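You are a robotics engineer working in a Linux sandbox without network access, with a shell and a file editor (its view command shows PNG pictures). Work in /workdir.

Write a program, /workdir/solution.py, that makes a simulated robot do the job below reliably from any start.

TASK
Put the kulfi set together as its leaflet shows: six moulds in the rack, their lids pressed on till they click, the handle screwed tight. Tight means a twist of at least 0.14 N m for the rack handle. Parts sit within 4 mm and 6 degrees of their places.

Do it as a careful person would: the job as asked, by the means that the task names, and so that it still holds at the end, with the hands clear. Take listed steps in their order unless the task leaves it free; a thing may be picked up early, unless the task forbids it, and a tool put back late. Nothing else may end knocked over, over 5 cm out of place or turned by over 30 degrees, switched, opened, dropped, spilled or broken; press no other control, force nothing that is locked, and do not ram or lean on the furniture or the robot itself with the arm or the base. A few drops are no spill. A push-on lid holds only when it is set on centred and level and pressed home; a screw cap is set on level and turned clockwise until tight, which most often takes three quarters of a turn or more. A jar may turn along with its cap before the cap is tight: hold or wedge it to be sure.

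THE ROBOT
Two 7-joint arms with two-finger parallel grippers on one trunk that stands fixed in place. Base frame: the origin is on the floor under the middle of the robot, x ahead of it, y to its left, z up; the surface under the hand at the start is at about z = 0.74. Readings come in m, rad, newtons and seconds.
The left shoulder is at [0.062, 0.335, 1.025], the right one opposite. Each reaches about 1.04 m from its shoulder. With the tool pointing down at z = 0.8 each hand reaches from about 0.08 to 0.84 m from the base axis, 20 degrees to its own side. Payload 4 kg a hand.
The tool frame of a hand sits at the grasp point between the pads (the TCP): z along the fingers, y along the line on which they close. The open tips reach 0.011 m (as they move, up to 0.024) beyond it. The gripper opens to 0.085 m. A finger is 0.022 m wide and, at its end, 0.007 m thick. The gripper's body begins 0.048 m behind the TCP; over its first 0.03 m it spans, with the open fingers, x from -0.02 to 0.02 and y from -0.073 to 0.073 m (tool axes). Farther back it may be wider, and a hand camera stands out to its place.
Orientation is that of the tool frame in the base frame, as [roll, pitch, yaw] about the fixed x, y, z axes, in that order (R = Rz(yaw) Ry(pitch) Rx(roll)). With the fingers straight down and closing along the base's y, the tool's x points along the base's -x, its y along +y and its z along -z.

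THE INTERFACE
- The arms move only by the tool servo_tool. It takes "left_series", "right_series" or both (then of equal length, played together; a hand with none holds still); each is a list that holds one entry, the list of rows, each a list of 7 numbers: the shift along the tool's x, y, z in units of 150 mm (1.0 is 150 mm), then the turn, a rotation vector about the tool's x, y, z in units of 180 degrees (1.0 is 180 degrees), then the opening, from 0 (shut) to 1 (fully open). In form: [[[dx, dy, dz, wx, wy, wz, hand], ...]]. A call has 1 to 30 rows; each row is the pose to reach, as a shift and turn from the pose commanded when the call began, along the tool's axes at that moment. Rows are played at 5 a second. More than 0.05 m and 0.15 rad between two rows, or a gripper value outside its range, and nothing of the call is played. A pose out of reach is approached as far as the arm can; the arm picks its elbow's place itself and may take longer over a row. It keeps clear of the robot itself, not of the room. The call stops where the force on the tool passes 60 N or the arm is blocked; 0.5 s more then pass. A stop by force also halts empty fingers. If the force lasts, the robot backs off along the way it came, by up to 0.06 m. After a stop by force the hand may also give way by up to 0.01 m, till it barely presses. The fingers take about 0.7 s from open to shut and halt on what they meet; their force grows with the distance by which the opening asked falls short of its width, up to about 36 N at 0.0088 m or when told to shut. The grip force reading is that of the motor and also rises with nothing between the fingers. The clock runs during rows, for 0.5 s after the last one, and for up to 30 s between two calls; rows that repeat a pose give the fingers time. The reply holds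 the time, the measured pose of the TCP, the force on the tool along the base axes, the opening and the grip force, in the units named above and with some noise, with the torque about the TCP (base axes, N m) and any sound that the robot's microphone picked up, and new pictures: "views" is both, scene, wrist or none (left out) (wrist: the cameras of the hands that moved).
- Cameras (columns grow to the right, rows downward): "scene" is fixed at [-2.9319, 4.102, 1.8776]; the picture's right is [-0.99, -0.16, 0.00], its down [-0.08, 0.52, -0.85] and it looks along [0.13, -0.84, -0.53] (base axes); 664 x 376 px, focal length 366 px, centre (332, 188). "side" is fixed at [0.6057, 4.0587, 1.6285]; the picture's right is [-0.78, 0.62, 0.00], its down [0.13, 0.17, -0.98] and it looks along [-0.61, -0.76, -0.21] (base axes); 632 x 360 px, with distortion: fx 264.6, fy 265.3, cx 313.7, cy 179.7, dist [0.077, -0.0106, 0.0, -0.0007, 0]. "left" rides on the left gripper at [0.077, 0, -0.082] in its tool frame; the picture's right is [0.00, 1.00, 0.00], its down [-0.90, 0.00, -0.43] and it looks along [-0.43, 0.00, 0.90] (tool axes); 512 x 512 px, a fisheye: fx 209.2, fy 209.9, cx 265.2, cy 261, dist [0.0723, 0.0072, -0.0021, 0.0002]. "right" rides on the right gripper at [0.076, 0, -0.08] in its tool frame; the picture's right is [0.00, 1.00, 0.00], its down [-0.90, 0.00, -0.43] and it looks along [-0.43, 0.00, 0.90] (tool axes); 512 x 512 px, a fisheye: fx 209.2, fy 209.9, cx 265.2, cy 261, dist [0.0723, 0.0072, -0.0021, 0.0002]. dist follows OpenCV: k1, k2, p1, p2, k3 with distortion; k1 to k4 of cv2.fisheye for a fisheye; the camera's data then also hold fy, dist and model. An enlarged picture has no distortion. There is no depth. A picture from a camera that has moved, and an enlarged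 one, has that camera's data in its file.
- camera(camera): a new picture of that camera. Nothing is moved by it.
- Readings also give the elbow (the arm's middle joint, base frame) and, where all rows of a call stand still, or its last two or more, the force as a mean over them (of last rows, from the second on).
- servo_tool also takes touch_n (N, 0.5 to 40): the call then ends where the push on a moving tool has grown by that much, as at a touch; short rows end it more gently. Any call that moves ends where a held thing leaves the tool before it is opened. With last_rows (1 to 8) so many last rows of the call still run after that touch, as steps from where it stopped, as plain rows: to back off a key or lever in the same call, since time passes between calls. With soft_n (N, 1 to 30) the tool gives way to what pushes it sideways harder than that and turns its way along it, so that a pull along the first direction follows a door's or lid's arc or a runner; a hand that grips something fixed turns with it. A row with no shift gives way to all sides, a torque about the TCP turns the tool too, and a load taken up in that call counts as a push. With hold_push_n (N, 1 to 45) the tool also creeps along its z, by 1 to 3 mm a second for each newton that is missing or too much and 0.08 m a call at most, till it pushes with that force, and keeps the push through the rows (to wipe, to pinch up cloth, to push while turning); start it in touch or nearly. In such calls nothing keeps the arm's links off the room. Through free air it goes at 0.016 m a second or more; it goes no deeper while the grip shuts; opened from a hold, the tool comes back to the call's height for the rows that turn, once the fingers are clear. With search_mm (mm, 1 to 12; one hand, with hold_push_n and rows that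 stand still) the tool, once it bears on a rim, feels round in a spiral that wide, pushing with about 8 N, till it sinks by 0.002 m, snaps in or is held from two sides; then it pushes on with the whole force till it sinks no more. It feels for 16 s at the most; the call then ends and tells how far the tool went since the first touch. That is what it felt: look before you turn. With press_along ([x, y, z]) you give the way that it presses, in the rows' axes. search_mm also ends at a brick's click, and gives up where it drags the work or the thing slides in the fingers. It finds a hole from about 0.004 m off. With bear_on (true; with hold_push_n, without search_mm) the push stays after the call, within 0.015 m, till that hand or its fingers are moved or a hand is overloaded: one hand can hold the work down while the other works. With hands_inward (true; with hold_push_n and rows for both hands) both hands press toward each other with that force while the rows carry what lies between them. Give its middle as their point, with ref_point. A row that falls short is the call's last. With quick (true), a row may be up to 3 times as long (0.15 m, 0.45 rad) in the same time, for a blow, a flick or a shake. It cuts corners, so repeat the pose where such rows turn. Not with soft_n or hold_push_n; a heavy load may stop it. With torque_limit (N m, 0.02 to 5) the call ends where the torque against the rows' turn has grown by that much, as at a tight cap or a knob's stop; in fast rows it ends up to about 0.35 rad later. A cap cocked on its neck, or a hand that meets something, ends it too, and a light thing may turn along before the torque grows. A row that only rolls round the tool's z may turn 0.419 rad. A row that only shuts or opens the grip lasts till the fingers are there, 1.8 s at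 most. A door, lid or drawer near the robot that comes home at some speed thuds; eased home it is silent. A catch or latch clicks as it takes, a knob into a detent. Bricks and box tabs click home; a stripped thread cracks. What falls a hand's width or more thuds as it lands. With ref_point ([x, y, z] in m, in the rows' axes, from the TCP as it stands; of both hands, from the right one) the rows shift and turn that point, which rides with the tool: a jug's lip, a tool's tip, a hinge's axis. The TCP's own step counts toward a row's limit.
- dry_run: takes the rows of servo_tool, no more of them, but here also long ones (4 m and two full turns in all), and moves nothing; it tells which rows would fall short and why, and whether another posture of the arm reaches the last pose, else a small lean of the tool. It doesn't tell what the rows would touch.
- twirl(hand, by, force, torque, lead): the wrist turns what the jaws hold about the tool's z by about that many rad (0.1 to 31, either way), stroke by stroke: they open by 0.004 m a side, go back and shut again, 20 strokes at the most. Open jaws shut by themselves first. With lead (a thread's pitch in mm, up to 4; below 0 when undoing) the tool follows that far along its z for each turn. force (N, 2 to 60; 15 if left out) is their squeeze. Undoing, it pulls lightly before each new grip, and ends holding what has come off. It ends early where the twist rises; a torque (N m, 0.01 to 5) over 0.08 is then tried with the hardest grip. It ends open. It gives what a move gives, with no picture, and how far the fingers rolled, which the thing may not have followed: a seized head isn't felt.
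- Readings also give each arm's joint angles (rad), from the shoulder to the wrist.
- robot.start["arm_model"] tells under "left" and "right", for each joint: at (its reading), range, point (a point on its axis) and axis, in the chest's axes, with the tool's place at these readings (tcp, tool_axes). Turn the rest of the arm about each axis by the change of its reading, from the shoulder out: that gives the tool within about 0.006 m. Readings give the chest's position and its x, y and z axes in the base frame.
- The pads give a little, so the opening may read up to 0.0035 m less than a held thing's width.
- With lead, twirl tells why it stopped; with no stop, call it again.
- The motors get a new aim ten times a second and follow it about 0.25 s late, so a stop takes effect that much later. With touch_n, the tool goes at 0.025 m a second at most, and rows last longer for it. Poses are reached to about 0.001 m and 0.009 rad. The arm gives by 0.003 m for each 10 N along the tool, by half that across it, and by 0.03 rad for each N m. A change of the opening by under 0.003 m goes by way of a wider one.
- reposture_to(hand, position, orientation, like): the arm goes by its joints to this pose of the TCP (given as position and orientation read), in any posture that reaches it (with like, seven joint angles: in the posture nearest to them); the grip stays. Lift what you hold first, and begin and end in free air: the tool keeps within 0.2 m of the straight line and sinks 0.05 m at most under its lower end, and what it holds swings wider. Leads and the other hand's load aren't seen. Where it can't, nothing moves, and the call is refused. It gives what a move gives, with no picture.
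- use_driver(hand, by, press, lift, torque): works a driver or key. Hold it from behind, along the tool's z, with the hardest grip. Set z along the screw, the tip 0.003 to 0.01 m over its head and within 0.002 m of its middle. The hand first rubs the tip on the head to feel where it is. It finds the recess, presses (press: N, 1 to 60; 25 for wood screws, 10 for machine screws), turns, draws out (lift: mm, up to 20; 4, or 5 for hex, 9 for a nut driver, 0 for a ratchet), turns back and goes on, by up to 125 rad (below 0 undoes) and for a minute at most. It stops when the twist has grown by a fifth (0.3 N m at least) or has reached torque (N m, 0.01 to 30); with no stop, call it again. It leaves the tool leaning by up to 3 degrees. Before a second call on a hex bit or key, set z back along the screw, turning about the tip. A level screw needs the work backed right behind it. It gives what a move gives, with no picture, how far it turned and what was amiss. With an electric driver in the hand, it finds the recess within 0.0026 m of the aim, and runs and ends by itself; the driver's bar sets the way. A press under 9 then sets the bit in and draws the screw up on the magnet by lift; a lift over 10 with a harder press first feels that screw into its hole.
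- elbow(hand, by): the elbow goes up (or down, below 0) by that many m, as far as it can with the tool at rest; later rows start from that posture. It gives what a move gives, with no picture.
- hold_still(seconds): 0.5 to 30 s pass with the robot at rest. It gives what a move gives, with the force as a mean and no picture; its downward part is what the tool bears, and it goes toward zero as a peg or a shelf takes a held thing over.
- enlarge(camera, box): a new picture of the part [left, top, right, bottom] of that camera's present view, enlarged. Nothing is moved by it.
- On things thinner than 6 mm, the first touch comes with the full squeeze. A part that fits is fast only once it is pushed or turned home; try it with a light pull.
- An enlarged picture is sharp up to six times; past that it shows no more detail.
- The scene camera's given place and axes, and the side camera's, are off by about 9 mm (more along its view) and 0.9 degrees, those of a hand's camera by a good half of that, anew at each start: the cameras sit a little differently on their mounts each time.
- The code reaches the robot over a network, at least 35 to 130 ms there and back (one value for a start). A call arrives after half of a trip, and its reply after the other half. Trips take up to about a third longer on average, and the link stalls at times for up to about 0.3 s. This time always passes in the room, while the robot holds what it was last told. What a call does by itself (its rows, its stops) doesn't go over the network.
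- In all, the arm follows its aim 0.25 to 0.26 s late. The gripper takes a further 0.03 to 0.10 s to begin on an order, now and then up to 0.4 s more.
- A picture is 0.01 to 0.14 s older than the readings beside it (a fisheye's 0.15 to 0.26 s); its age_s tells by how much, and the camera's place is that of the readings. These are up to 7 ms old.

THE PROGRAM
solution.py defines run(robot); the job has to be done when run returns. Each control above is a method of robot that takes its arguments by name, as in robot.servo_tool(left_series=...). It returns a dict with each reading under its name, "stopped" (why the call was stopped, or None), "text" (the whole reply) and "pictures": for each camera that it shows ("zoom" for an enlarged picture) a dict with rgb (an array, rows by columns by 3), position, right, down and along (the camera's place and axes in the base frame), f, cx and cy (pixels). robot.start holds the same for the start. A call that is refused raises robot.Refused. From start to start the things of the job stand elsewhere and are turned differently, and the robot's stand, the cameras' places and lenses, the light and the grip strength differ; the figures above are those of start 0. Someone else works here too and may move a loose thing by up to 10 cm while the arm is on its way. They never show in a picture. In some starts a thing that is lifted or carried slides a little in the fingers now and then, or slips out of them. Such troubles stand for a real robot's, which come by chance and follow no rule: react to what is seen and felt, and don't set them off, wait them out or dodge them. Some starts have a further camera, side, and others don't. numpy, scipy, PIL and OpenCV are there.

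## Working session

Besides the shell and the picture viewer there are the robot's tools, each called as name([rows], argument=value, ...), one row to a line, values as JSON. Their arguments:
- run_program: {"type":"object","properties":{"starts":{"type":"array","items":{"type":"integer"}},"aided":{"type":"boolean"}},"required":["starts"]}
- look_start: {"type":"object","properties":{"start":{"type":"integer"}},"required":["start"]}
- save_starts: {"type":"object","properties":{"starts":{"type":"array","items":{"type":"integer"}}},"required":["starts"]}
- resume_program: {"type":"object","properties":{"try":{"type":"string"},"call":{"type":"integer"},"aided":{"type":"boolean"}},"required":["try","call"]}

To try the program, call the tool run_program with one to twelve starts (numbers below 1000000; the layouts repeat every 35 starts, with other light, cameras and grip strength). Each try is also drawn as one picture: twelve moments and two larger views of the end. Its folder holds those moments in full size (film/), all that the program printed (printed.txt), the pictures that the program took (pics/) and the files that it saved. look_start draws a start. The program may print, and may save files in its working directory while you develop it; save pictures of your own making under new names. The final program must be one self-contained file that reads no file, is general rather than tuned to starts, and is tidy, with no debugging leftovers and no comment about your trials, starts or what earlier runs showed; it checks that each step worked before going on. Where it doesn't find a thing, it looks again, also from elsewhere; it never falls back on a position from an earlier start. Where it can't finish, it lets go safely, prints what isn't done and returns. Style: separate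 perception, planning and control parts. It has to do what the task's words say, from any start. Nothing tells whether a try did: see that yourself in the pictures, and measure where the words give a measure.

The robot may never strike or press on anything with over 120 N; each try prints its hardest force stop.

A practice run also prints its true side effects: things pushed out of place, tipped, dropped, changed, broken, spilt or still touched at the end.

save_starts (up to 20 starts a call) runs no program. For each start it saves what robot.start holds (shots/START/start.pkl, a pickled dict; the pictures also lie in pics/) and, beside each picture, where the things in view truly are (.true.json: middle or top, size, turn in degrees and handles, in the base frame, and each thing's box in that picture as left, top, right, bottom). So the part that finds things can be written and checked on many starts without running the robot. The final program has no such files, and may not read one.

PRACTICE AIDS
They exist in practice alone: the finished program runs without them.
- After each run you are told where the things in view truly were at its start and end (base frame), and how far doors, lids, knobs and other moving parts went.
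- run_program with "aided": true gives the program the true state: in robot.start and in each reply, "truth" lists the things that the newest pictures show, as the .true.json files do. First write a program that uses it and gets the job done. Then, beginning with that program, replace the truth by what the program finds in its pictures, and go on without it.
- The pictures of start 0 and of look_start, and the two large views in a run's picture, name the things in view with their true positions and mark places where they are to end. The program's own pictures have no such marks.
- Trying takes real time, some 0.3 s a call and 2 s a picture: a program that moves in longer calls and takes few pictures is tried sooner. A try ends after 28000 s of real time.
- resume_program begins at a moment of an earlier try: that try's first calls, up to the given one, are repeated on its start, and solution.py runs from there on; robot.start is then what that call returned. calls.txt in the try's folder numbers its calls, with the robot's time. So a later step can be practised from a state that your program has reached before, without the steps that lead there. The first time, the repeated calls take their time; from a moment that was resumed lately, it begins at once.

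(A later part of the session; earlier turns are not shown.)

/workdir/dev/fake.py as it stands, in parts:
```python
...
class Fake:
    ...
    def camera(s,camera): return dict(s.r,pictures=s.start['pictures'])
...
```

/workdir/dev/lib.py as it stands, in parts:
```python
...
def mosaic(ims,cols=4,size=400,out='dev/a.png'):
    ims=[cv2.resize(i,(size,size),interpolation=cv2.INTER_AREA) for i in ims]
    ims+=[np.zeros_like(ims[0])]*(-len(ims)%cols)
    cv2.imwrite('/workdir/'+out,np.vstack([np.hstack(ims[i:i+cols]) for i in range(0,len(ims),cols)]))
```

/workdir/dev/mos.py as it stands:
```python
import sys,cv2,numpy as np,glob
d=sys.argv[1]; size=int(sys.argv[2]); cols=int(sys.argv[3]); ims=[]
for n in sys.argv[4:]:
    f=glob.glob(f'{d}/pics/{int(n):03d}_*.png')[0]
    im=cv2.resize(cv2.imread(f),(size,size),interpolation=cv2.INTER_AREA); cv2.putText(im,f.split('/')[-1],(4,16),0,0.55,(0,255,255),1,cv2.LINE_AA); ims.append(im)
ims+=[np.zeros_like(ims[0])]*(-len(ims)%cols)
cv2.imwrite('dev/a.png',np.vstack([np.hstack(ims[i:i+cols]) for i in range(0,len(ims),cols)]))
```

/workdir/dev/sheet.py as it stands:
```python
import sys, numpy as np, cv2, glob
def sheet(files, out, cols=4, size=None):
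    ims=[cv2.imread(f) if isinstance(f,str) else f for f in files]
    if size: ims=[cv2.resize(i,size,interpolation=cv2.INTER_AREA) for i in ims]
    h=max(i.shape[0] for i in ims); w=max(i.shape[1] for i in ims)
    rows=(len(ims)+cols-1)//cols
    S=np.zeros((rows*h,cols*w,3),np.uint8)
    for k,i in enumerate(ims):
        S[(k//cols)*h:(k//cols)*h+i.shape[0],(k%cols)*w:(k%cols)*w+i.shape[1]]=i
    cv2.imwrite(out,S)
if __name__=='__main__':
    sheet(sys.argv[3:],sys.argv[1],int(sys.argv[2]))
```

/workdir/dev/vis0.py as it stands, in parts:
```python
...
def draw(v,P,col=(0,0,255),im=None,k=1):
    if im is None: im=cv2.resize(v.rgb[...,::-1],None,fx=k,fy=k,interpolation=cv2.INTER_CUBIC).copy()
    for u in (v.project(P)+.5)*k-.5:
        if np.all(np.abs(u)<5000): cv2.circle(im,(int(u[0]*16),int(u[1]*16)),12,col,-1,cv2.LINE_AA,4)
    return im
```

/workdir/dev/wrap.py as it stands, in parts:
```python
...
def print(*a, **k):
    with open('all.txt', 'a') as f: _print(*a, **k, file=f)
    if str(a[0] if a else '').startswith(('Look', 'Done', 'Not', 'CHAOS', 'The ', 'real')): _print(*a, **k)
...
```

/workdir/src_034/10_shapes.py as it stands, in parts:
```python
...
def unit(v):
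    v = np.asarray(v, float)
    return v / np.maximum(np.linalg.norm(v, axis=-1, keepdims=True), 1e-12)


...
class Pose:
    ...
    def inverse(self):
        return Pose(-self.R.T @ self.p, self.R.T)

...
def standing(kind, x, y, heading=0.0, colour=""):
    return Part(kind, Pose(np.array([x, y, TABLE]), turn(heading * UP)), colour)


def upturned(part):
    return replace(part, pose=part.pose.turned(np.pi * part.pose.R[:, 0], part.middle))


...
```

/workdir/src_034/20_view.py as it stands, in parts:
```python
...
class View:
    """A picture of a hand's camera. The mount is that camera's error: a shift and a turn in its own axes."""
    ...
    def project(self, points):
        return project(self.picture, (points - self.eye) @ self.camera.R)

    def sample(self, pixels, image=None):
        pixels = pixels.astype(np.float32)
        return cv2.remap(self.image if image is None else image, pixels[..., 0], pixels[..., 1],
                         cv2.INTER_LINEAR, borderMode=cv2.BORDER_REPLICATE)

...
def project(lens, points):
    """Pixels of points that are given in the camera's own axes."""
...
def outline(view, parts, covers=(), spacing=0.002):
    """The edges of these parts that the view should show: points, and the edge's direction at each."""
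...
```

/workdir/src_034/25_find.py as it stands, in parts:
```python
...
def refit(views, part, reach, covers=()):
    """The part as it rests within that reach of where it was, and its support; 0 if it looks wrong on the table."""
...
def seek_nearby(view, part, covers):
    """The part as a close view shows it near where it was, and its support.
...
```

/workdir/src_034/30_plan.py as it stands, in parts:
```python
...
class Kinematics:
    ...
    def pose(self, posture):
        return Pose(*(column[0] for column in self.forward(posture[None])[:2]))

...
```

```bash
cd /workdir && cat src/10_shapes.py; cat runs/034_start34/pics/317_zoom.json
```

```text
# ======================================================================================
# Geometry and the shapes of the things
# ======================================================================================

EAST, NORTH, UP = np.eye(3)
TABLE = 0.74
SURELY_TABLE = 0.32    # nearer to the robot than this, the table may end
HANDS = ("right", "left")
SPINS = np.radians(np.arange(0, 360, 15))

# The leaflet's steps 3 to 5; seen from above the colours also follow anticlockwise in this order.
COLOURS = ("green", "yellow", "pink")

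PLATE_RADIUS, PLATE_HEIGHT, PLATE_THICKNESS = 0.086, 0.054, 0.002
RING_RADIUS, HOLE_RADIUS = 0.058, 0.0152
MOULD_SEAT, LID_SEAT = 0.004, 0.0815
STUD_RADIUS, STUD_HEIGHT, THREAD_LENGTH, THREAD_ANGLE = 0.004, 0.012, 0.008, 6.4 * 2 * np.pi
MOULD_LENGTH, MOULD_RADIUS = 0.086, 0.0175
LID_HEIGHT, LID_RADIUS = 0.015, 0.0215
HANDLE_LENGTH, KNOB_RADIUS = 0.086, 0.016
LEAFLET_WIDTH, LEAFLET_HEIGHT, LEAFLET_LEAN = 0.42, 0.265, 0.47

# Every part is turned about its z. It is a list of convex pieces, each a list of (height, radius).
SHAPES = {
    "mould": [[(0.0, 0.0053), (0.0018, 0.007), (0.073, MOULD_RADIUS), (MOULD_LENGTH, MOULD_RADIUS)]],
    "lid": [[(0.0, LID_RADIUS), (0.0135, LID_RADIUS), (LID_HEIGHT, 0.020)]],
    "handle": [[(0.062, KNOB_RADIUS), (0.084, KNOB_RADIUS), (HANDLE_LENGTH, 0.0145)],
               [(0.015, 0.006), (0.062, 0.006)],
               [(0.0, 0.014), (0.002, 0.014), (0.015, 0.006)]],
    "rack": [[(PLATE_HEIGHT - PLATE_THICKNESS, PLATE_RADIUS), (PLATE_HEIGHT, PLATE_RADIUS)],
             [(PLATE_HEIGHT, STUD_RADIUS), (PLATE_HEIGHT + STUD_HEIGHT, STUD_RADIUS)]],
}
# On its side: the slope of a part's axis and the height of its middle.
LYING = {"mould": (0.118, 0.0122), "lid": (0.0, LID_RADIUS), "handle": (0.03, 0.0153)}


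def unit(v):
    v = np.asarray(v, float)
    return v / np.maximum(np.linalg.norm(v, axis=-1, keepdims=True), 1e-12)


def level(heading):
    """The horizontal direction(s) of that heading."""
    heading = np.asarray(heading, float)
    return np.stack([np.cos(heading), np.sin(heading), np.zeros_like(heading)], -1)


def heading_of(v):
    return np.arctan2(v[1], v[0])


def turn(vector):
    return Rotation.from_rotvec(vector).as_matrix()


def axes_from(z, x):
    """Axes whose z is the given one and whose x is as near as can be to the given one."""
    z = unit(z)
    x = unit(x - z * (x @ z))
    return np.stack([x, np.cross(z, x), z], 1)


@dataclass(frozen=True, eq=False)
class Pose:
    p: np.ndarray
    R: np.ndarray = field(default_factory=lambda: np.eye(3))

    def __matmul__(self, other):
        return Pose(self.p + self.R @ other.p, self.R @ other.R)

    def inverse(self):
        return Pose(-self.R.T @ self.p, self.R.T)

    def place(self, points):
        return self.p + np.asarray(points) @ self.R.T

    def shifted(self, by):
        return Pose(self.p + by, self.R)

    def turned(self, vector, about):
        spin = turn(vector)
        return Pose(about + spin @ (self.p - about), spin @ self.R)

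    def toward(self, other, share):
        spin = Rotation.from_matrix(other.R @ self.R.T).as_rotvec()
        return Pose(self.p + share * (other.p - self.p), turn(share * spin) @ self.R)

    def angle_to(self, other):
        return Rotation.from_matrix(other.R @ self.R.T).magnitude()

    @property
    def axis(self):
        return self.R[:, 2]


@dataclass(eq=False)
class Part:
    """A thing of the set. Its pose sits at the mould's tip, the lid's rim or the handle's or rack's foot."""
    kind: str
    pose: Pose
    colour: str = ""

    @property
    def name(self):
        return f"{self.colour} {self.kind}".strip()

    @property
    def middle(self):
        return self.along(max(h for piece in SHAPES[self.kind] for h, _ in piece) / 2)

    def moved(self, by):
        """The part carried along by a pose."""
        return replace(self, pose=by @ self.pose)

    def along(self, height):
        return self.pose.p + height * self.pose.axis

    def pieces(self, count):
        """For each convex piece, points on its circles."""
        ring = level(np.arange(count) * 2 * np.pi / count)
        return [self.pose.place(np.vstack([r * ring + h * UP for h, r in piece])) for piece in SHAPES[self.kind]]


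def sloping(kind, middle, heading, slope, colour=""):
    """A part with its middle at that point and its top toward that heading, raised by the slope."""
    part = Part(kind, Pose(np.zeros(3), turn(heading * UP) @ turn((np.pi / 2 - slope) * NORTH)), colour)
    return part.moved(Pose(middle - part.middle))


def lying(kind, x, y, heading, colour=""):
    slope, height = LYING[kind]
    return sloping(kind, [x, y, TABLE + height], heading, slope, colour)


def standing(kind, x, y, heading=0.0, colour=""):
    return Part(kind, Pose(np.array([x, y, TABLE]), turn(heading * UP)), colour)


def upturned(part):
    return replace(part, pose=part.pose.turned(np.pi * part.pose.R[:, 0], part.middle))


def posts_of(part):
    """Upright posts (x, y, radius, top) that cover a part."""
    posts = []
    for piece in SHAPES[part.kind]:
        heights, radii = np.transpose(piece)
        lean = np.linalg.norm(part.pose.axis[:2])
        count = 2 + int(max(lean, -part.pose.axis[2]) * np.ptp(heights) / 0.008)
        for height in np.linspace(heights[0], heights[-1], count):
            middle, radius = part.along(height), np.interp(height, heights, radii)
            posts.append([*middle[:2], radius, middle[2] + lean * radius])
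    return posts


def overlap(part, other):
    """Whether two parts overlap as seen from above."""
    a, b = np.array(posts_of(part)), np.array(posts_of(other))
    return (cdist(a[:, :2], b[:, :2]) < a[:, None, 2] + b[:, 2] - 0.006).any()


def coincide(part, other):
    return part.kind == other.kind and np.linalg.norm(part.middle - other.middle) < 0.008


def hole_offset(hole):
    return RING_RADIUS * level(hole * np.pi / 3)


@dataclass(eq=False)
class Rack:
    """The rack and what its holes hold: nothing, an open "mould" or one with its "lid". Hole 0 is for green."""
    plate: Part
    holes: tuple = ("",) * 6
    turned: float = None    # the angle by which the handle has been screwed in, once it is on the stud

    def seat(self, kind, hole=None):
        """That part in its place on the rack; the handle as it stands on the stud before it is turned."""
        height = {"mould": MOULD_SEAT, "lid": LID_SEAT, "handle": PLATE_HEIGHT + THREAD_LENGTH}[kind]
        offset = height * UP + (0 if hole is None else hole_offset(hole))
        return Part(kind, self.plate.pose @ Pose(offset), COLOURS[hole % 3] if kind == "lid" else "")

    def bears(self, part):
        """Whether a loose part is on the rack, in one of its holes or leaning on it."""
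        return part.middle[2] > TABLE + 0.03 and overlap(part, self.plate)

    def filled(self, hole, content):
        return replace(self, holes=(*self.holes[:hole], content, *self.holes[hole + 1:]))

    @cached_property
    def handle(self):
        if self.turned is None:
            return None
        return self.seat("handle").moved(Pose(-UP * THREAD_LENGTH * min(1, self.turned / THREAD_ANGLE)))

    def parts(self):
        moulds = [self.seat("mould", hole) for hole, content in enumerate(self.holes) if content]
        lids = [self.seat("lid", hole) for hole, content in enumerate(self.holes) if content == "lid"]
        return [self.plate, *moulds, *lids] + [self.handle] * (self.handle is not None)


@dataclass(eq=False)
class Scene:
    """What is known of the table. The leaflet's pose sits in the middle of its foot, with x away from the robot.

    The doubted parts are those that a survey found, and that a closer look or a grip didn't bear out.
    """
    wall: float = None
    leaflet: Pose = None
    rack: Rack = None
    loose: list = field(default_factory=list)
    doubted: list = field(default_factory=list)
    clutter: np.ndarray = field(default_factory=lambda: np.zeros((0, 3)))

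    def parts(self):
        return (self.rack.parts() if self.rack else []) + self.loose


def fingertip(width):
    """How far the fingertips reach beyond the TCP; the fingers swing forward as they shut."""
    return np.sqrt(0.0572 ** 2 - (width / 2 - 0.0049) ** 2) - 0.0322


def finger_boxes(width):
    """The gripper as boxes [x0, x1, y0, y1, z0, z1] in the tool frame."""
    tip, half = fingertip(width), width / 2
    side = np.array([[-0.011, 0.011, half, half + 0.008, tip - 0.02, tip],
                     [-0.011, 0.011, half, half + 0.0135, tip - 0.0375, tip - 0.02],
                     [-0.0195, 0.0195, half, half + 0.031, tip - 0.056, tip - 0.036],
                     [-0.0195, 0.0195, 0.7 * half, max(half + 0.033, 0.056), -0.047, tip - 0.055]])
    other_side = side[:, [0, 1, 3, 2, 4, 5]] * [1, 1, -1, -1, 1, 1]
    palm = max(half + 0.033, 0.066)
    return np.vstack([side, other_side, [-0.0195, 0.0195, -palm, palm, -0.10, -0.046]])


def past_fingers(eye, points, width, margin):
    """Which points can be seen from the eye past the gripper, with a margin; all in the tool frame."""
    rays = points - eye
    rays = np.where(np.abs(rays) < 1e-9, 1e-9, rays)
    seen = np.ones(rays.shape[:-1], bool)
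    for box in finger_boxes(width):
        a, b = (box[0::2] - margin - eye) / rays, (box[1::2] + margin - eye) / rays
        enter, leave = np.minimum(a, b).max(-1), np.maximum(a, b).min(-1)
        seen &= (enter > np.minimum(leave, 1)) | (leave < 0)
    return seen


WRIST_BOXES = np.array([[-0.038, 0.038, -0.034, 0.034, -0.19, -0.098],    # the gripper's base
                        [-0.053, -0.03, -0.017, 0.017, -0.116, -0.08],    # the box on its back
                        [0.06, 0.10, -0.016, 0.016, -0.12, -0.083],       # the camera
                        [0.04, 0.077, -0.046, 0.046, -0.168, -0.143]])    # the ledge behind the camera


{"position": [0.7476, -0.1527, 1.0102], "right": [0.3394, -0.9407, -0.0026], "down": [-0.8572, -0.3104, 0.4109], "along": [-0.3874, -0.1372, -0.9117], "f": 1025.1, "cx": 265.1, "cy": 19.5, "age_s": 0.162}
```

```bash
cd /workdir && python dev/mos.py runs/034_start34 330 4 588 704 705 773 774 842 843 913 914 949 993 994 && cp dev/a.png dev/a1.png; cat runs/034_start32/printed.txt; ls runs/034_start32/pics | grep png | sort -n | sed 's/.png//' | tr '\n' ' '; cat runs/034_start34/pics/476_right.json; cat dev/spy*.py dev/tail*.py 2>/dev/null | head -80; cat mk.sh; ls dev
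```

```text
Looking again, since no mould is to be seen.
Looking again, since the yellow lid slipped out of the right hand.
Looking again, since no pink lid is within reach.
Looking again, since no pink lid is within reach.
Done; the handle was tightened with 0.27 N m.
000_left 000_right 000_scene 005_right 009_right 012_right 017_left 021_left 025_left 030_zoom 034_zoom 038_zoom 042_zoom 047_zoom 052_zoom 058_zoom 062_zoom 065_left 069_left 073_left 078_right 081_right 085_right 089_right 092_right 096_right 100_left 104_left 107_left 110_left 114_left 119_left 120_zoom 127_zoom 132_zoom 133_zoom 143_zoom 149_left 150_zoom 157_zoom 161_zoom 162_zoom 172_zoom 178_right 179_zoom 185_zoom 190_zoom 191_zoom 201_zoom 206_right 207_zoom 214_zoom 218_zoom 219_zoom 229_zoom 233_right 234_zoom 241_zoom 246_right 256_right 257_zoom 264_zoom 269_zoom 270_zoom 280_zoom 283_right 286_right 289_right 293_left 297_left 300_left 304_zoom 310_right 311_zoom 317_zoom 321_zoom 322_zoom 332_zoom 336_right 337_zoom 343_zoom 347_zoom 348_zoom 349_zoom 356_zoom 360_right 361_zoom 368_zoom 372_zoom 373_zoom 374_zoom 381_zoom 385_right 386_zoom 393_zoom 396_zoom 397_zoom 398_zoom 405_zoom 409_right 410_zoom 416_zoom 422_right 425_right 428_right 432_left 435_left 438_left 443_zoom 448_right 449_zoom 455_zoom 458_zoom 459_zoom 460_zoom 468_zoom 472_right 473_zoom 479_zoom 482_zoom 483_zoom 484_zoom 492_zoom 495_right 498_right 501_right 505_left 508_left 511_left 516_zoom 519_left 522_left 525_left 529_right 532_right 536_right 540_zoom 543_right 546_right 549_right 553_left 556_left 559_left 562_left 566_left 570_zoom 573_zoom 577_zoom 580_zoom 586_right 587_zoom 593_zoom 596_zoom 597_zoom 598_zoom 605_zoom 609_right 610_zoom 616_zoom 621_zoom 622_zoom 629_zoom 630_zoom 635_zoom 643_zoom 811_zoom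 {"position": [0.4803, 0.0542, 0.9617], "right": [0.9664, 0.2573, 0.0009], "down": [0.2317, -0.8721, 0.431], "along": [0.1117, -0.4162, -0.9024], "f": 209.2, "cx": 265.2, "cy": 261.0, "fy": 209.9, "dist": [0.0723, 0.0072, -0.0021, 0.0002], "model": "fisheye", "age_s": 0.155}#!/bin/bash
# development build: sources plus the logging wrapper
cat src/*.py dev/wrap.py > solution.py && python -m py_compile solution.py && wc -l solution.py
a.png
a1.png
a2.png
b.png
base.py
body1.py
body2.py
c1.py
c2.py
c3.py
case_020_start38.pkl
case_020_start43.pkl
case_020_start46.pkl
case_020_start48.pkl
case_021_start70.pkl
case_021_start75.pkl
case_021_start76.pkl
case_021_start79.pkl
case_021_start82.pkl
case_021_start84.pkl
case_021_start86.pkl
case_021_start87.pkl
case_022_start121.pkl
cases.py
chaos.py
collect.py
d1.py
d2.py
d3.py
d4.py
d5.py
d6.py
d7.py
d8.py
d9.py
drops.py
e1.py
e2.py
e3.py
e4.py
e5.py
ed.py
f1.py
f2.py
f3.py
f4.py
fake.py
fall.py
g1.py
g10.py
g11.py
g2.py
g3.py
g4.py
g5.py
g6.py
g7.py
g8.py
g9.py
h1.py
h2.py
h3.py
h3.txt
h4.py
h5.py
h6.py
k1.py
k2.py
k3.py
k4.py
k5.py
k6.py
kin.py
lastpics.py
lib.py
mem.py
mkres.py
mkresume.py
mos.py
o1.py
o_a.txt
o_b.txt
p1.py
r1.py
r2.py
r3.py
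r4.py
r5.py
r6.py
s1.py
s2.py
sheet.py
stuck.pkl
sub.py
t1.py
t2.py
t3.py
t4.py
t5.py
v1.py
v10.py
v2.py
v3.py
v4.py
v5.py
v6.py
v7.py
v8.py
v9.py
vis0.py
wrap.py
```

View /workdir/dev/a1.png

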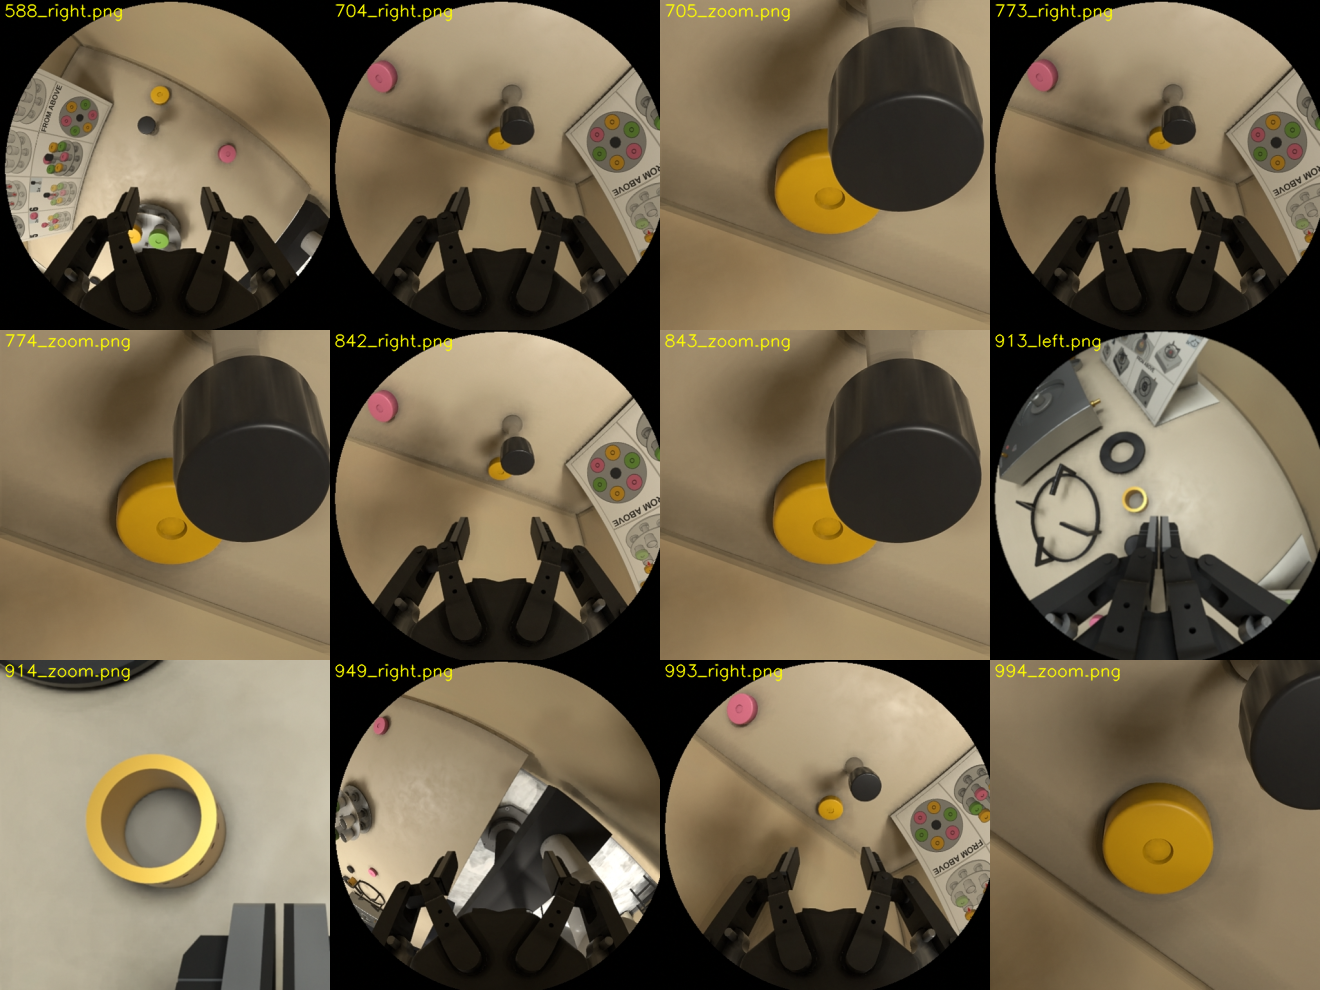

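```bash
cd /workdir && cat dev/wrap.py; cat dev/mkresume.py | head -40; cat > dev/w1.py <<'E'
from lib import *
def pv(d,n,width=0.085,mount=np.zeros(6),table=None):
    f=glob.glob(f'/workdir/runs/{d}/pics/{n:03d}_*.png')[0]
    pic=json.load(open(f[:-4]+'.json')); pic['rgb']=cv2.imread(f)[...,::-1].copy()
    return pic
CAM=Pose(np.array([0.077,0,-0.082]),np.stack([[0,1,0],unit([-0.902,0,-0.431]),unit([-0.431,0,0.902])],1))
def whole(d,n,width=0.085,mount=np.zeros(6)):
    pic=pv(d,n)
    cam=Pose(np.array(pic['position']),Rotation.from_matrix(np.stack([pic[k] for k in ('right','down','along')],1)).as_matrix())
    return View(pic,mount,cam@CAM.inverse(),width)
if __name__=='__main__':
    ims=[]
    for n in (859,862,873,876,923,926,964,967):
        v=whole('034_start34',n)
        g=np.stack(np.meshgrid(np.arange(0.75,0.25,-0.001),np.arange(0.55,0.05,-0.001),[0.76],indexing='ij'),-1)[:,:,0]
        im=v.sample(v.project(g)).astype(np.uint8)[...,::-1].copy()
        for k in range(0,500,50): im[k,::4]=255; im[::4,k]=255
        cv2.putText(im,str(n),(4,20),0,0.7,(0,255,255),2); ims.append(im)
    mosaic(ims,4,360)
E
cd dev && python w1.py
```

```text
# ---- development only
_run = run
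_print = print
def print(*a, **k):
    with open('all.txt', 'a') as f: _print(*a, **k, file=f)
    if str(a[0] if a else '').startswith(('Look', 'Done', 'Not', 'CHAOS', 'The ', 'real')): _print(*a, **k)
def run(robot):
    import pickle, time
    np.set_printoptions(precision=4, suppress=True, linewidth=170)
    log = []
    def pack(r):
        r = dict(r)
        if r.get('pictures'):
            r['pictures'] = {k: dict(p, rgb=cv2.imencode('.png', p['rgb'])[1].tobytes()) for k, p in r['pictures'].items() if k not in ('scene', 'side')}
        return r
    class Proxy:
        start, Refused = robot.start, robot.Refused
        def __getattr__(self, name):
            def call(**a):
                try: r = getattr(robot, name)(**a)
                except robot.Refused as e:
                    log.append((name, a, str(e))); raise
                pics = r.get('pictures') or {}
                pic = pics.get('zoom') or pics.get(a.get('camera')); keep.append(pic)
                log.append((name, a, pack(r), id(pic))); return r
            return call
    def spy(name):
        f = globals()[name]
        def plain(x):
            if isinstance(x, View): return ('view', next(i for i in range(len(log) - 1, -1, -1) if log[i][3:] == (id(x.picture),)) if x.picture.get('rgb') is not None and any(l[3:] == (id(x.picture),) for l in log) else 0, x.mount, x.table, plain(x.load), x.tool.p, x.tool.R, x.width)
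            if isinstance(x, Part): return ('part', x.kind, x.pose.p, x.pose.R, x.colour)
            if isinstance(x, Rack): return ('rack', plain(x.plate), x.holes, x.turned)
            if isinstance(x, Scene): return ('scene', x.wall, x.leaflet and (x.leaflet.p, x.leaflet.R), plain(x.rack), plain(x.loose), x.clutter)
            if isinstance(x, (list, tuple)): return [plain(y) for y in x]
            return x
        def g(*a):
            before = plain(a); r = f(*a); log.append(('spy', name, (before, plain(r)))); return r
        globals()[name] = g
    keep = []
    for name in ('refit', 'refit_load', 'refit_rack', 'refit_seat', 'find_rack', 'find_on_table', 'calibrate', 'find_on_rack'): spy(name)
    log.append(('start', {}, pack(robot.start)))
    t0 = time.time(); c0 = time.process_time()
    try: _run(Proxy())
    finally:
        pickle.dump(log, open('log.pkl', 'wb')); print('real %.0f s, cpu %.0f s, %d MB' % (time.time() - t0, time.process_time() - c0, __import__('resource').getrusage(0).ru_maxrss / 1000))
"""solution.py for resume_program: python dev/mkresume.py RUN CALL STEPS"""
from lib import *
run_,call,steps=sys.argv[1],int(sys.argv[2]),int(sys.argv[3])
L=pickle.load(open(f'/workdir/runs/{run_}/log.pkl','rb')); k=0; mounts=[]; rack=scene=None
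for n,a,r,*_ in L:
    if n=='spy':
        if a=='calibrate' and r[1][2]>=0.5: mounts.append(r[1][0].tolist())
        if a=='refit_rack': rack=r[1][0]
        if a=='find_loose': scene=r[0][-2]
    elif n!='start':
        k+=1
        if k>call: break
holes=tuple(sys.argv[4].split(',')) if len(sys.argv)>4 else rack[2]
print(holes,rack[1][2])
st=L[0][2]; plain=lambda x: json.loads(json.dumps(x,default=lambda v:v.tolist()))
code=f'''

_Job = Job
class Job(_Job):
    def __init__(s, robot):
        start = dict(robot.start, arm_model={plain(st['arm_model'])!r}); start['chest position'] = {plain(st['chest position'])!r}
        start.update({{k: v for k, v in robot.hold_still(seconds=0.5).items() if k.startswith(('left_', 'right_'))}})
        start['pictures'] = {{h: robot.camera(camera=h)['pictures'][h] for h in HANDS}}
        robot.start = start
        _Job.__init__(s, robot)
        for arm, m in zip(s.arms, {mounts[:2]!r}): arm.mount = np.array(m); s.calibrated.add(arm)
        s.scene.rack = Rack(Part('rack', Pose(np.array({rack[1][2].tolist()!r}), np.array({rack[1][3].tolist()!r}))), {holes!r})
        s.scene.wall, s.setbacks = {float(scene[1])!r}, 1
        s.clicked = {{h for h, c in enumerate(s.scene.rack.holes) if c == 'lid'}}
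        s.count = len(_Job.left_to_do(s))
    def left_to_do(s):
        steps = _Job.left_to_do(s)
        return steps if len(steps) > s.count - {steps} else []
'''
src=''.join(open(f).read() for f in sorted(glob.glob('/workdir/src/*.py')))
open('/workdir/solution.py','w').write(src+open('/workdir/dev/wrap.py').read()+code)
```

View /workdir/dev/a.png

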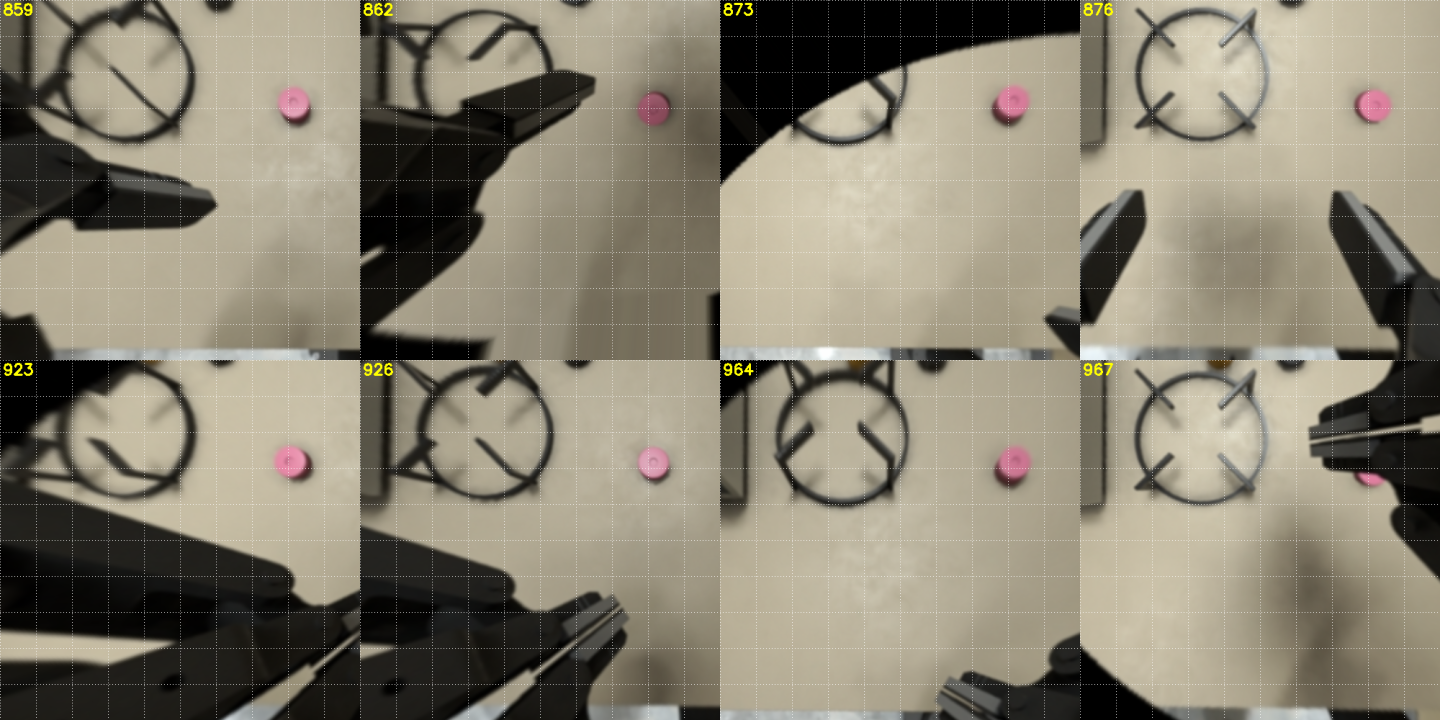

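```bash
cd /workdir/dev && sed -i 's/(859,862,873,876,923,926,964,967)/(862,876,879,882,929,967,970,973)/; s/np.arange(0.75,0.25,-0.001)/np.arange(1.05,0.55,-0.001)/' w1.py && python w1.py; ls ../shots; python - <<'E'
import glob,json
for s in (0,1,2,3,4,5,6,7,8,9,10,11,12,13,14,15,16,17,18,19):
    T={}
    for f in glob.glob(f'/workdir/shots/{s}/pics/*.true.json'):
        for t in json.load(open(f))['things']: T[(t['name'],tuple(t['centre']))]=t
    print(s,[(t['name'],t['centre'][:2],t.get('size')) for t in T.values() if not any(k in t['name'] for k in ('mould','rack'))])
E
```

```text
0
1
10
11
12
13
14
15
16
17
18
19
2
3
4
5
6
7
8
9
0 []
1 [('kulfi leaflet', [0.917, -0.21], [0.42, 0.193, 0.265]), ('pan support', [0.595, 0.33], [0.186, 0.186, 0.052])]
2 [('crown cover', [0.715, 0.255], [0.044, 0.044, 0.015]), ('pan support', [0.595, 0.38], [0.186, 0.186, 0.052])]
3 []
4 [('crown cover', [0.715, 0.255], [0.044, 0.044, 0.015]), ('pan support', [0.595, 0.38], [0.186, 0.186, 0.052])]
5 [('crown cover', [0.715, 0.205], [0.044, 0.044, 0.015]), ('pan support', [0.595, 0.33], [0.186, 0.186, 0.052])]
6 [('pan support', [0.595, 0.33], [0.186, 0.186, 0.052])]
7 [('crown cover', [0.715, 0.255], [0.044, 0.044, 0.015]), ('pan support', [0.595, 0.38], [0.186, 0.186, 0.052])]
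8 [('pan support', [0.595, 0.33], [0.186, 0.186, 0.052]), ('crown cover', [0.715, 0.205], [0.044, 0.044, 0.015])]
9 [('crown cover', [0.715, 0.205], [0.044, 0.044, 0.015])]
10 [('pan support', [0.695, 0.38], [0.186, 0.186, 0.052]), ('crown cover', [0.815, 0.255], [0.044, 0.044, 0.015])]
11 [('crown cover', [0.715, 0.255], [0.044, 0.044, 0.015]), ('pan support', [0.595, 0.38], [0.186, 0.186, 0.052])]
12 [('crown cover', [0.715, 0.155], [0.044, 0.044, 0.015]), ('pan support', [0.595, 0.28], [0.186, 0.186, 0.052])]
13 [('pan support', [0.645, 0.28], [0.186, 0.186, 0.052]), ('crown cover', [0.765, 0.155], [0.044, 0.044, 0.015])]
14 [('crown cover', [0.715, 0.255], [0.044, 0.044, 0.015]), ('pan support', [0.595, 0.38], [0.186, 0.186, 0.052])]
15 [('crown cover', [0.715, 0.255], [0.044, 0.044, 0.015]), ('pan support', [0.595, 0.38], [0.186, 0.186, 0.052])]
16 [('crown cover', [0.715, 0.155], [0.044, 0.044, 0.015]), ('pan support', [0.595, 0.28], [0.186, 0.186, 0.052])]
17 [('pan support', [0.595, 0.38], [0.186, 0.186, 0.052]), ('crown cover', [0.715, 0.255], [0.044, 0.044, 0.015])]
18 []
19 [('pan support', [0.695, 0.38], [0.186, 0.186, 0.052]), ('crown cover', [0.815, 0.255], [0.044, 0.044, 0.015])]
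```

View /workdir/dev/a.png

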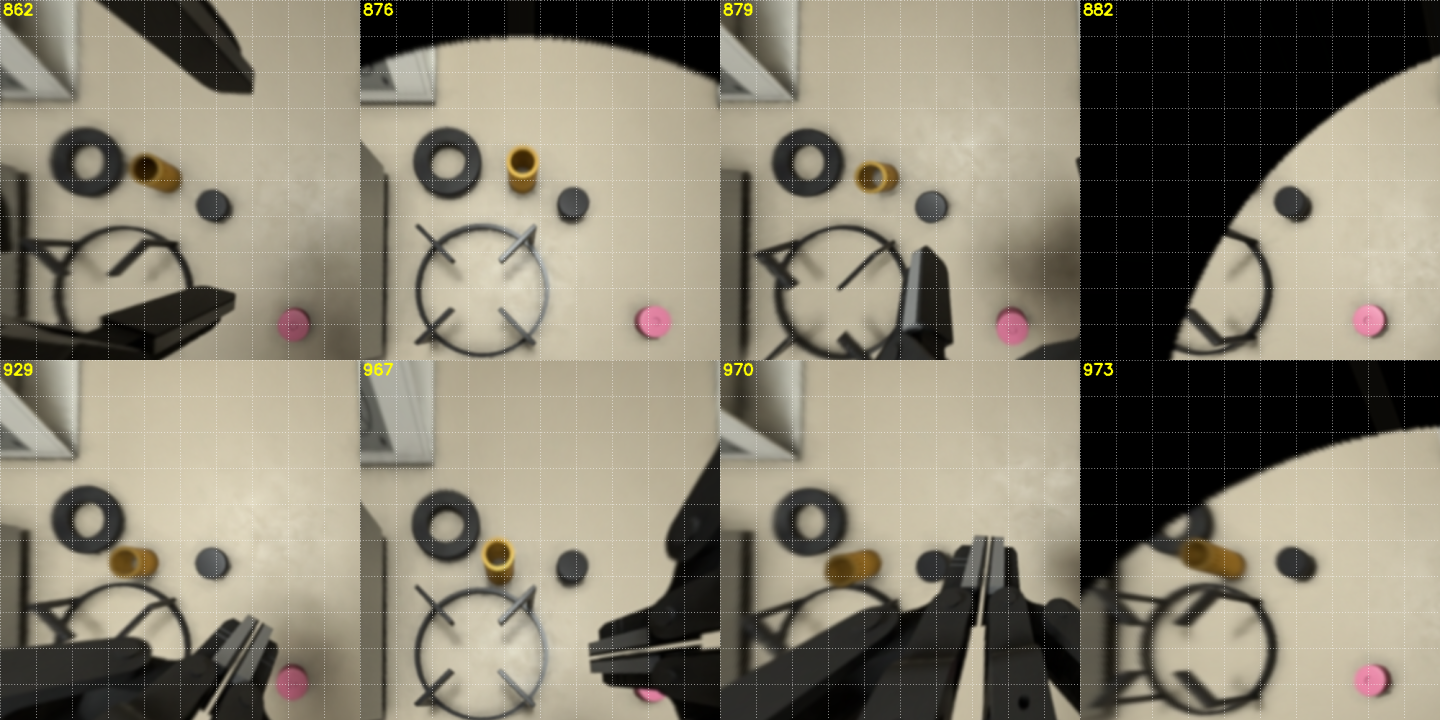

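```bash
cd /workdir && python dev/mos.py runs/034_start32 330 4 65 69 73 78 81 85 286 310 498 501 586 609; cat runs/*/all.txt | awk '/picks/{k=$3; if(k!="mould"&&k!="handle")k="lid"} /^   part/{print k,$2}' | python -c "
import sys,numpy as np,collections
D=collections.defaultdict(list)
for l in sys.stdin:
    p=l.split()
    if len(p)==2:
        try: D[p[0]].append(float(p[1]))
        except: pass
for k,v in D.items():
    v=np.array(v); print(k,len(v),np.histogram(v,np.arange(0,1.01,.05))[0])
"; ls runs/*/log.pkl | wc -l; ls runs/*/log.pkl | tr '\n' ' '
```

```text
mould 173 [ 0  0  0  1  0  0  0  1  0  1  6 15 19 61 26 34  9  0  0  0]
lid 153 [ 0  0  0  0  0  0  0  0  0  0  0  2  2  5  8 22 68 34 12  0]
handle 32 [ 0  0  0  0  0  0  0  0  0  0  0  2  3  6  1  0 12  6  2  0]
66
runs/003_start0/log.pkl runs/004_start0/log.pkl runs/004_start1/log.pkl runs/004_start4/log.pkl runs/004_start8/log.pkl runs/005_start2/log.pkl runs/006_start2/log.pkl runs/008_start2/log.pkl runs/009_start2/log.pkl runs/010_start2/log.pkl runs/011_start2/log.pkl runs/012_start0/log.pkl runs/012_start1/log.pkl runs/012_start10/log.pkl runs/012_start12/log.pkl runs/012_start19/log.pkl runs/012_start3/log.pkl runs/012_start7/log.pkl runs/012_start8/log.pkl runs/013_start1/log.pkl runs/013_start10/log.pkl runs/013_start4/log.pkl runs/013_start7/log.pkl runs/014_start1/log.pkl runs/014_start10/log.pkl runs/016_start1/log.pkl runs/016_start19/log.pkl runs/016_start4/log.pkl runs/017_start11/log.pkl runs/017_start15/log.pkl runs/017_start2/log.pkl runs/017_start8/log.pkl runs/019_start40/log.pkl runs/020_start38/log.pkl runs/020_start43/log.pkl runs/020_start46/log.pkl runs/020_start48/log.pkl runs/021_start70/log.pkl runs/021_start86/log.pkl runs/022_start105/log.pkl runs/022_start108/log.pkl runs/022_start110/log.pkl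 runs/022_start111/log.pkl runs/022_start114/log.pkl runs/022_start117/log.pkl runs/022_start118/log.pkl runs/022_start119/log.pkl runs/022_start121/log.pkl runs/022_start122/log.pkl runs/022_start123/log.pkl runs/024_start140/log.pkl runs/024_start154/log.pkl runs/025_start142/log.pkl runs/028_start175/log.pkl runs/028_start176/log.pkl runs/028_start177/log.pkl runs/028_start179/log.pkl runs/028_start181/log.pkl runs/028_start184/log.pkl runs/028_start185/log.pkl runs/028_start188/log.pkl runs/028_start190/log.pkl runs/028_start191/log.pkl runs/028_start192/log.pkl runs/028_start194/log.pkl runs/032_start28/log.pkl 
```

View /workdir/dev/a.png

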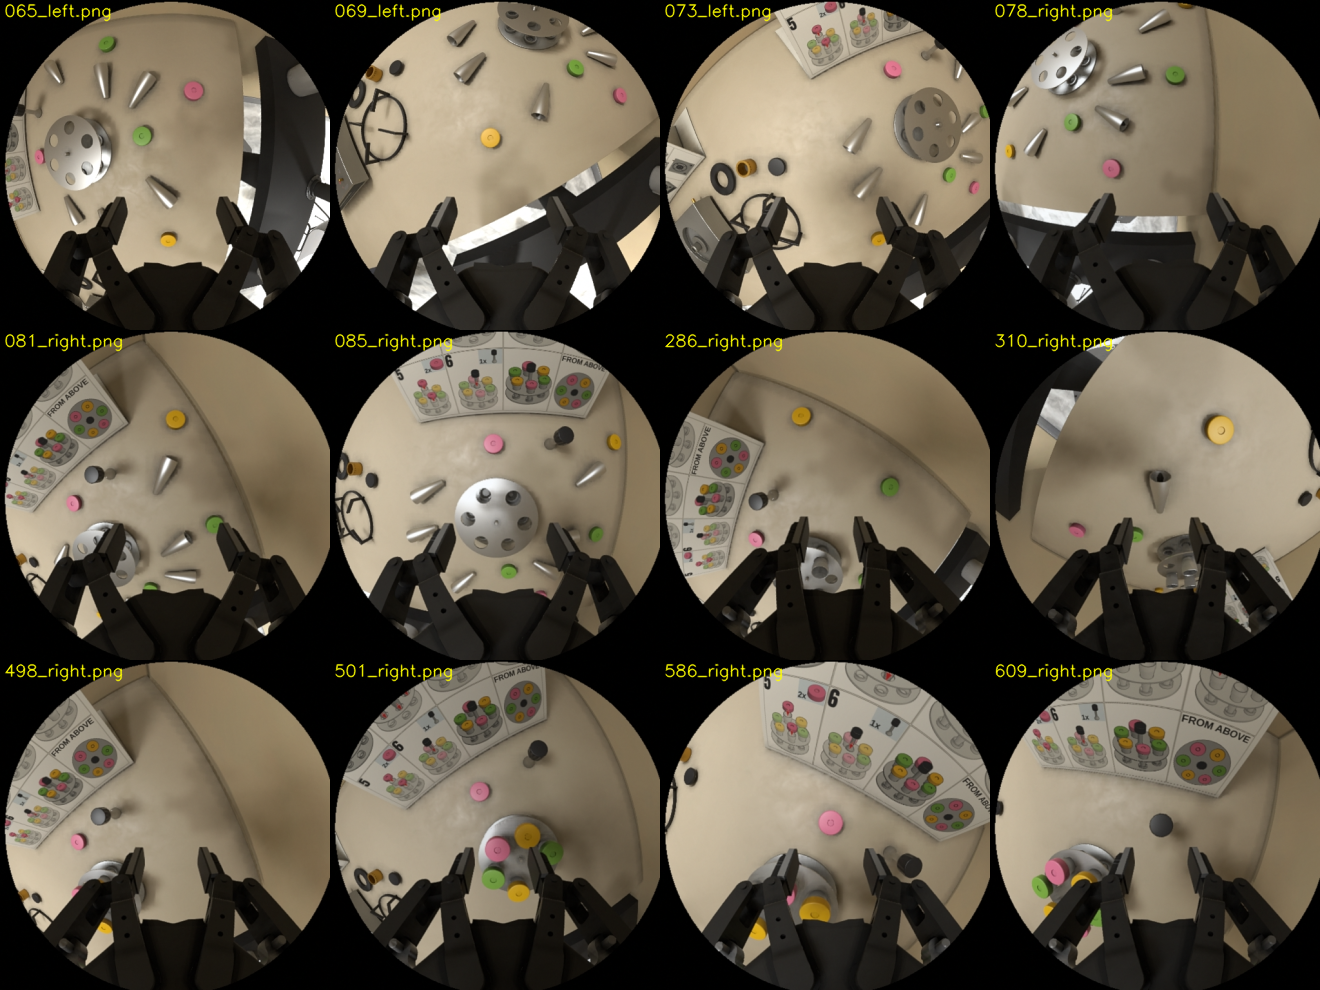

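save_starts(starts=[20,21,22,23,24,25,26,27,28,29,30,31,32,33,34])

```text
shots/20: start.pkl, pics/000_scene.true.json, pics/000_right.true.json, pics/000_left.true.json, pics/000_side.true.json
shots/21: start.pkl, pics/000_scene.true.json, pics/000_right.true.json, pics/000_left.true.json
shots/22: start.pkl, pics/000_scene.true.json, pics/000_right.true.json, pics/000_left.true.json, pics/000_side.true.json
shots/23: start.pkl, pics/000_scene.true.json, pics/000_right.true.json, pics/000_left.true.json, pics/000_side.true.json
shots/24: start.pkl, pics/000_scene.true.json, pics/000_right.true.json, pics/000_left.true.json, pics/000_side.true.json
shots/25: start.pkl, pics/000_scene.true.json, pics/000_right.true.json, pics/000_left.true.json, pics/000_side.true.json
shots/26: start.pkl, pics/000_scene.true.json, pics/000_right.true.json, pics/000_left.true.json, pics/000_side.true.json
shots/27: start.pkl, pics/000_scene.true.json, pics/000_right.true.json, pics/000_left.true.json, pics/000_side.true.json
shots/28: start.pkl, pics/000_scene.true.json, pics/000_right.true.json, pics/000_left.true.json, pics/000_side.true.json
shots/29: start.pkl, pics/000_scene.true.json, pics/000_right.true.json, pics/000_left.true.json, pics/000_side.true.json
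shots/30: start.pkl, pics/000_scene.true.json, pics/000_right.true.json, pics/000_left.true.json, pics/000_side.true.json
shots/31: start.pkl, pics/000_scene.true.json, pics/000_right.true.json, pics/000_left.true.json, pics/000_side.true.json
shots/32: start.pkl, pics/000_scene.true.json, pics/000_right.true.json, pics/000_left.true.json
shots/33: start.pkl, pics/000_scene.true.json, pics/000_right.true.json, pics/000_left.true.json, pics/000_side.true.json
shots/34: start.pkl, pics/000_scene.true.json, pics/000_right.true.json, pics/000_left.true.json
```

```bash
cd /workdir/dev && cat r6.py; cat fake.py; cat > w2.py <<'E'
from w1 import *
def zoom(d,n,ref,width):
    w=whole(d,ref,width); return View(pv(d,n),np.zeros(6),w.tool,width,w.table)
def hit(v,px,z):
    p=v.picture; r=v.camera.R@np.array([(px[0]-p['cx'])/p['f'],(px[1]-p['cy'])/p['f'],1]); return v.eye+r*(z-v.eye[2])/r[2]
if __name__=='__main__':
    v=zoom('034_start34',914,913,0.002); c=hit(v,(256,256),0.7475); print(c)
    ims=[]
    for part in (standing('lid',*c[:2],colour='yellow'),upturned(standing('lid',*c[:2],colour='yellow'))):
        seen,s=seek_nearby(v,part,[]); print(seen.middle,seen.pose.axis,s)
        ims.append(draw(v,outline(v,[seen])[0],text=f'{s:.2f}'))
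    V=[whole('034_start34',n) for n in (862,876,879)]
    for sub in ([0,1],[1,2],[0,2],[0,1,2]):
        seen,s=refit([V[i] for i in sub],part,0.006); print(sub,s,seen.middle)
    mosaic(ims,2,500)
E
python w2.py
```

```text
exec(open('/workdir/dev/lib.py').read())
from fake import Fake
rng=np.random.default_rng(0)
job=Job(Fake(0))
for a in job.arms: a.posture=PARKED[a.hand]
OLD=(0.06,0.0,0.002); NEW=PLANNING_MARGINS
def setm(m): Planner.follow.__defaults__=(m,)
for trial in range(14):
    rx=rng.uniform(0.53,0.74); 
    rack=Rack(standing('rack',rx,rng.uniform(-0.18,-0.1),rng.uniform(0,1)),('mould',)*6)
    sc=job.scene; sc.wall=-0.492; sc.leaflet=Pose(np.array([max(0.83,rx+0.13),-0.13,TABLE])); sc.rack=rack
    x,y=[(rng.uniform(0.25,0.88),-0.46),(rng.uniform(0.25,0.88),-0.445),(rng.uniform(0.25,0.32),rng.uniform(-.4,.2))][trial%3]
    sc.loose=[standing('lid',x,y,colour='green')]
    row=[]
    for m in (OLD,NEW):
        setm(m); o=job.cheapest(job.pick_options(sc.loose[0],sc.loose,[GRASPS['lid']])); row.append(o and (o[0].hand,round(o[2].cost,2)))
    sc.loose=[]; sc.rack=replace(rack,holes=('',)*6)
    for arm in job.arms:
        p=job.plan_place(arm,load_at(lying('mould',0,0,0),64),GRASPS['mould'])
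        row.append(p and (arm.hand,p.choice,round(p.cost,2),round(job.planner(arm,0.0337).blindness(p.lookout,rack.plate.pieces(24)[0]),2)))
    print(round(rx,2),round(x,2),round(y,2),str(row).replace('np.float64',''))
"""kinematic stand-in for planning tests"""
from lib import *
class Fake:
    class Refused(Exception): pass
    def __init__(s,n):
        s.start=pickle.load(open(f'/workdir/shots/{n}/start.pkl','rb')); s.r={k:v for k,v in s.start.items() if k!='pictures'}; s.r['stopped']=None; s.r['text']=''
        s.K={h:Kinematics(s.start['arm_model'][h],np.array(s.start['chest position'])) for h in HANDS}; s.t=0; s.n=0
    def setq(s,h,q):
        P=s.K[h].pose(q); s.r[h+'_joint angles']=q; s.r[h+'_position']=P.p; s.r[h+'_orientation']=Rotation.from_matrix(P.R).as_euler('xyz')
    def reposture_to(s,hand,position,orientation,like):
        s.t+=1+2.9*np.abs(np.array(like)-s.r[hand+'_joint angles']).max(); s.n+=1; s.setq(hand,np.array(like)); return dict(s.r)
    def hold_still(s,seconds): s.t+=seconds; return dict(s.r)
    def servo_tool(s,views=None,left_series=None,right_series=None,**k):
        for h,ser in (('left',left_series),('right',right_series)):
            if not ser: continue
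            q=np.array(s.r[h+'_joint angles']); P=s.K[h].pose(q); assert len(ser[0])<=30
            for row in ser[0]:
                row=np.array(row); q,m=s.K[h].settle(q[None],P@Pose(row[:3]*.15,turn(row[3:6]*np.pi))); q=q[0]
                if m[0]>2e-3 or s.K[h].slack(q)<0.02: print('   !! short',h,m,s.K[h].slack(q))
            s.setq(h,q); s.r[h+'_grip_width']=max(row[6]*0.085,getattr(s,'thing',0) if row[6]==0 else 0); s.t+=.5+.2*len(ser[0]); s.n+=1
        return dict(s.r)
    def camera(s,camera): return dict(s.r,pictures=s.start['pictures'])
    def enlarge(s,camera,box): return dict(s.r,pictures={'zoom':s.start['pictures'][camera]})
[0.802  0.3283 0.7475]
[0.8018 0.3265 0.7475] [ 0. -0. -1.] 0.40631151256150566
[0.8019 0.3263 0.7475] [ 0. -0. -1.] 0.4023251552109324
[0, 1] 0.3861015252937185 [0.8084 0.3325 0.7475]
[1, 2] 0.35793585432618996 [0.8039 0.3317 0.7475]
[0, 2] 0.43091411102501526 [0.8042 0.3319 0.7475]
[0, 1, 2] 0.3193144106224826 [0.8043 0.3319 0.7475]
```

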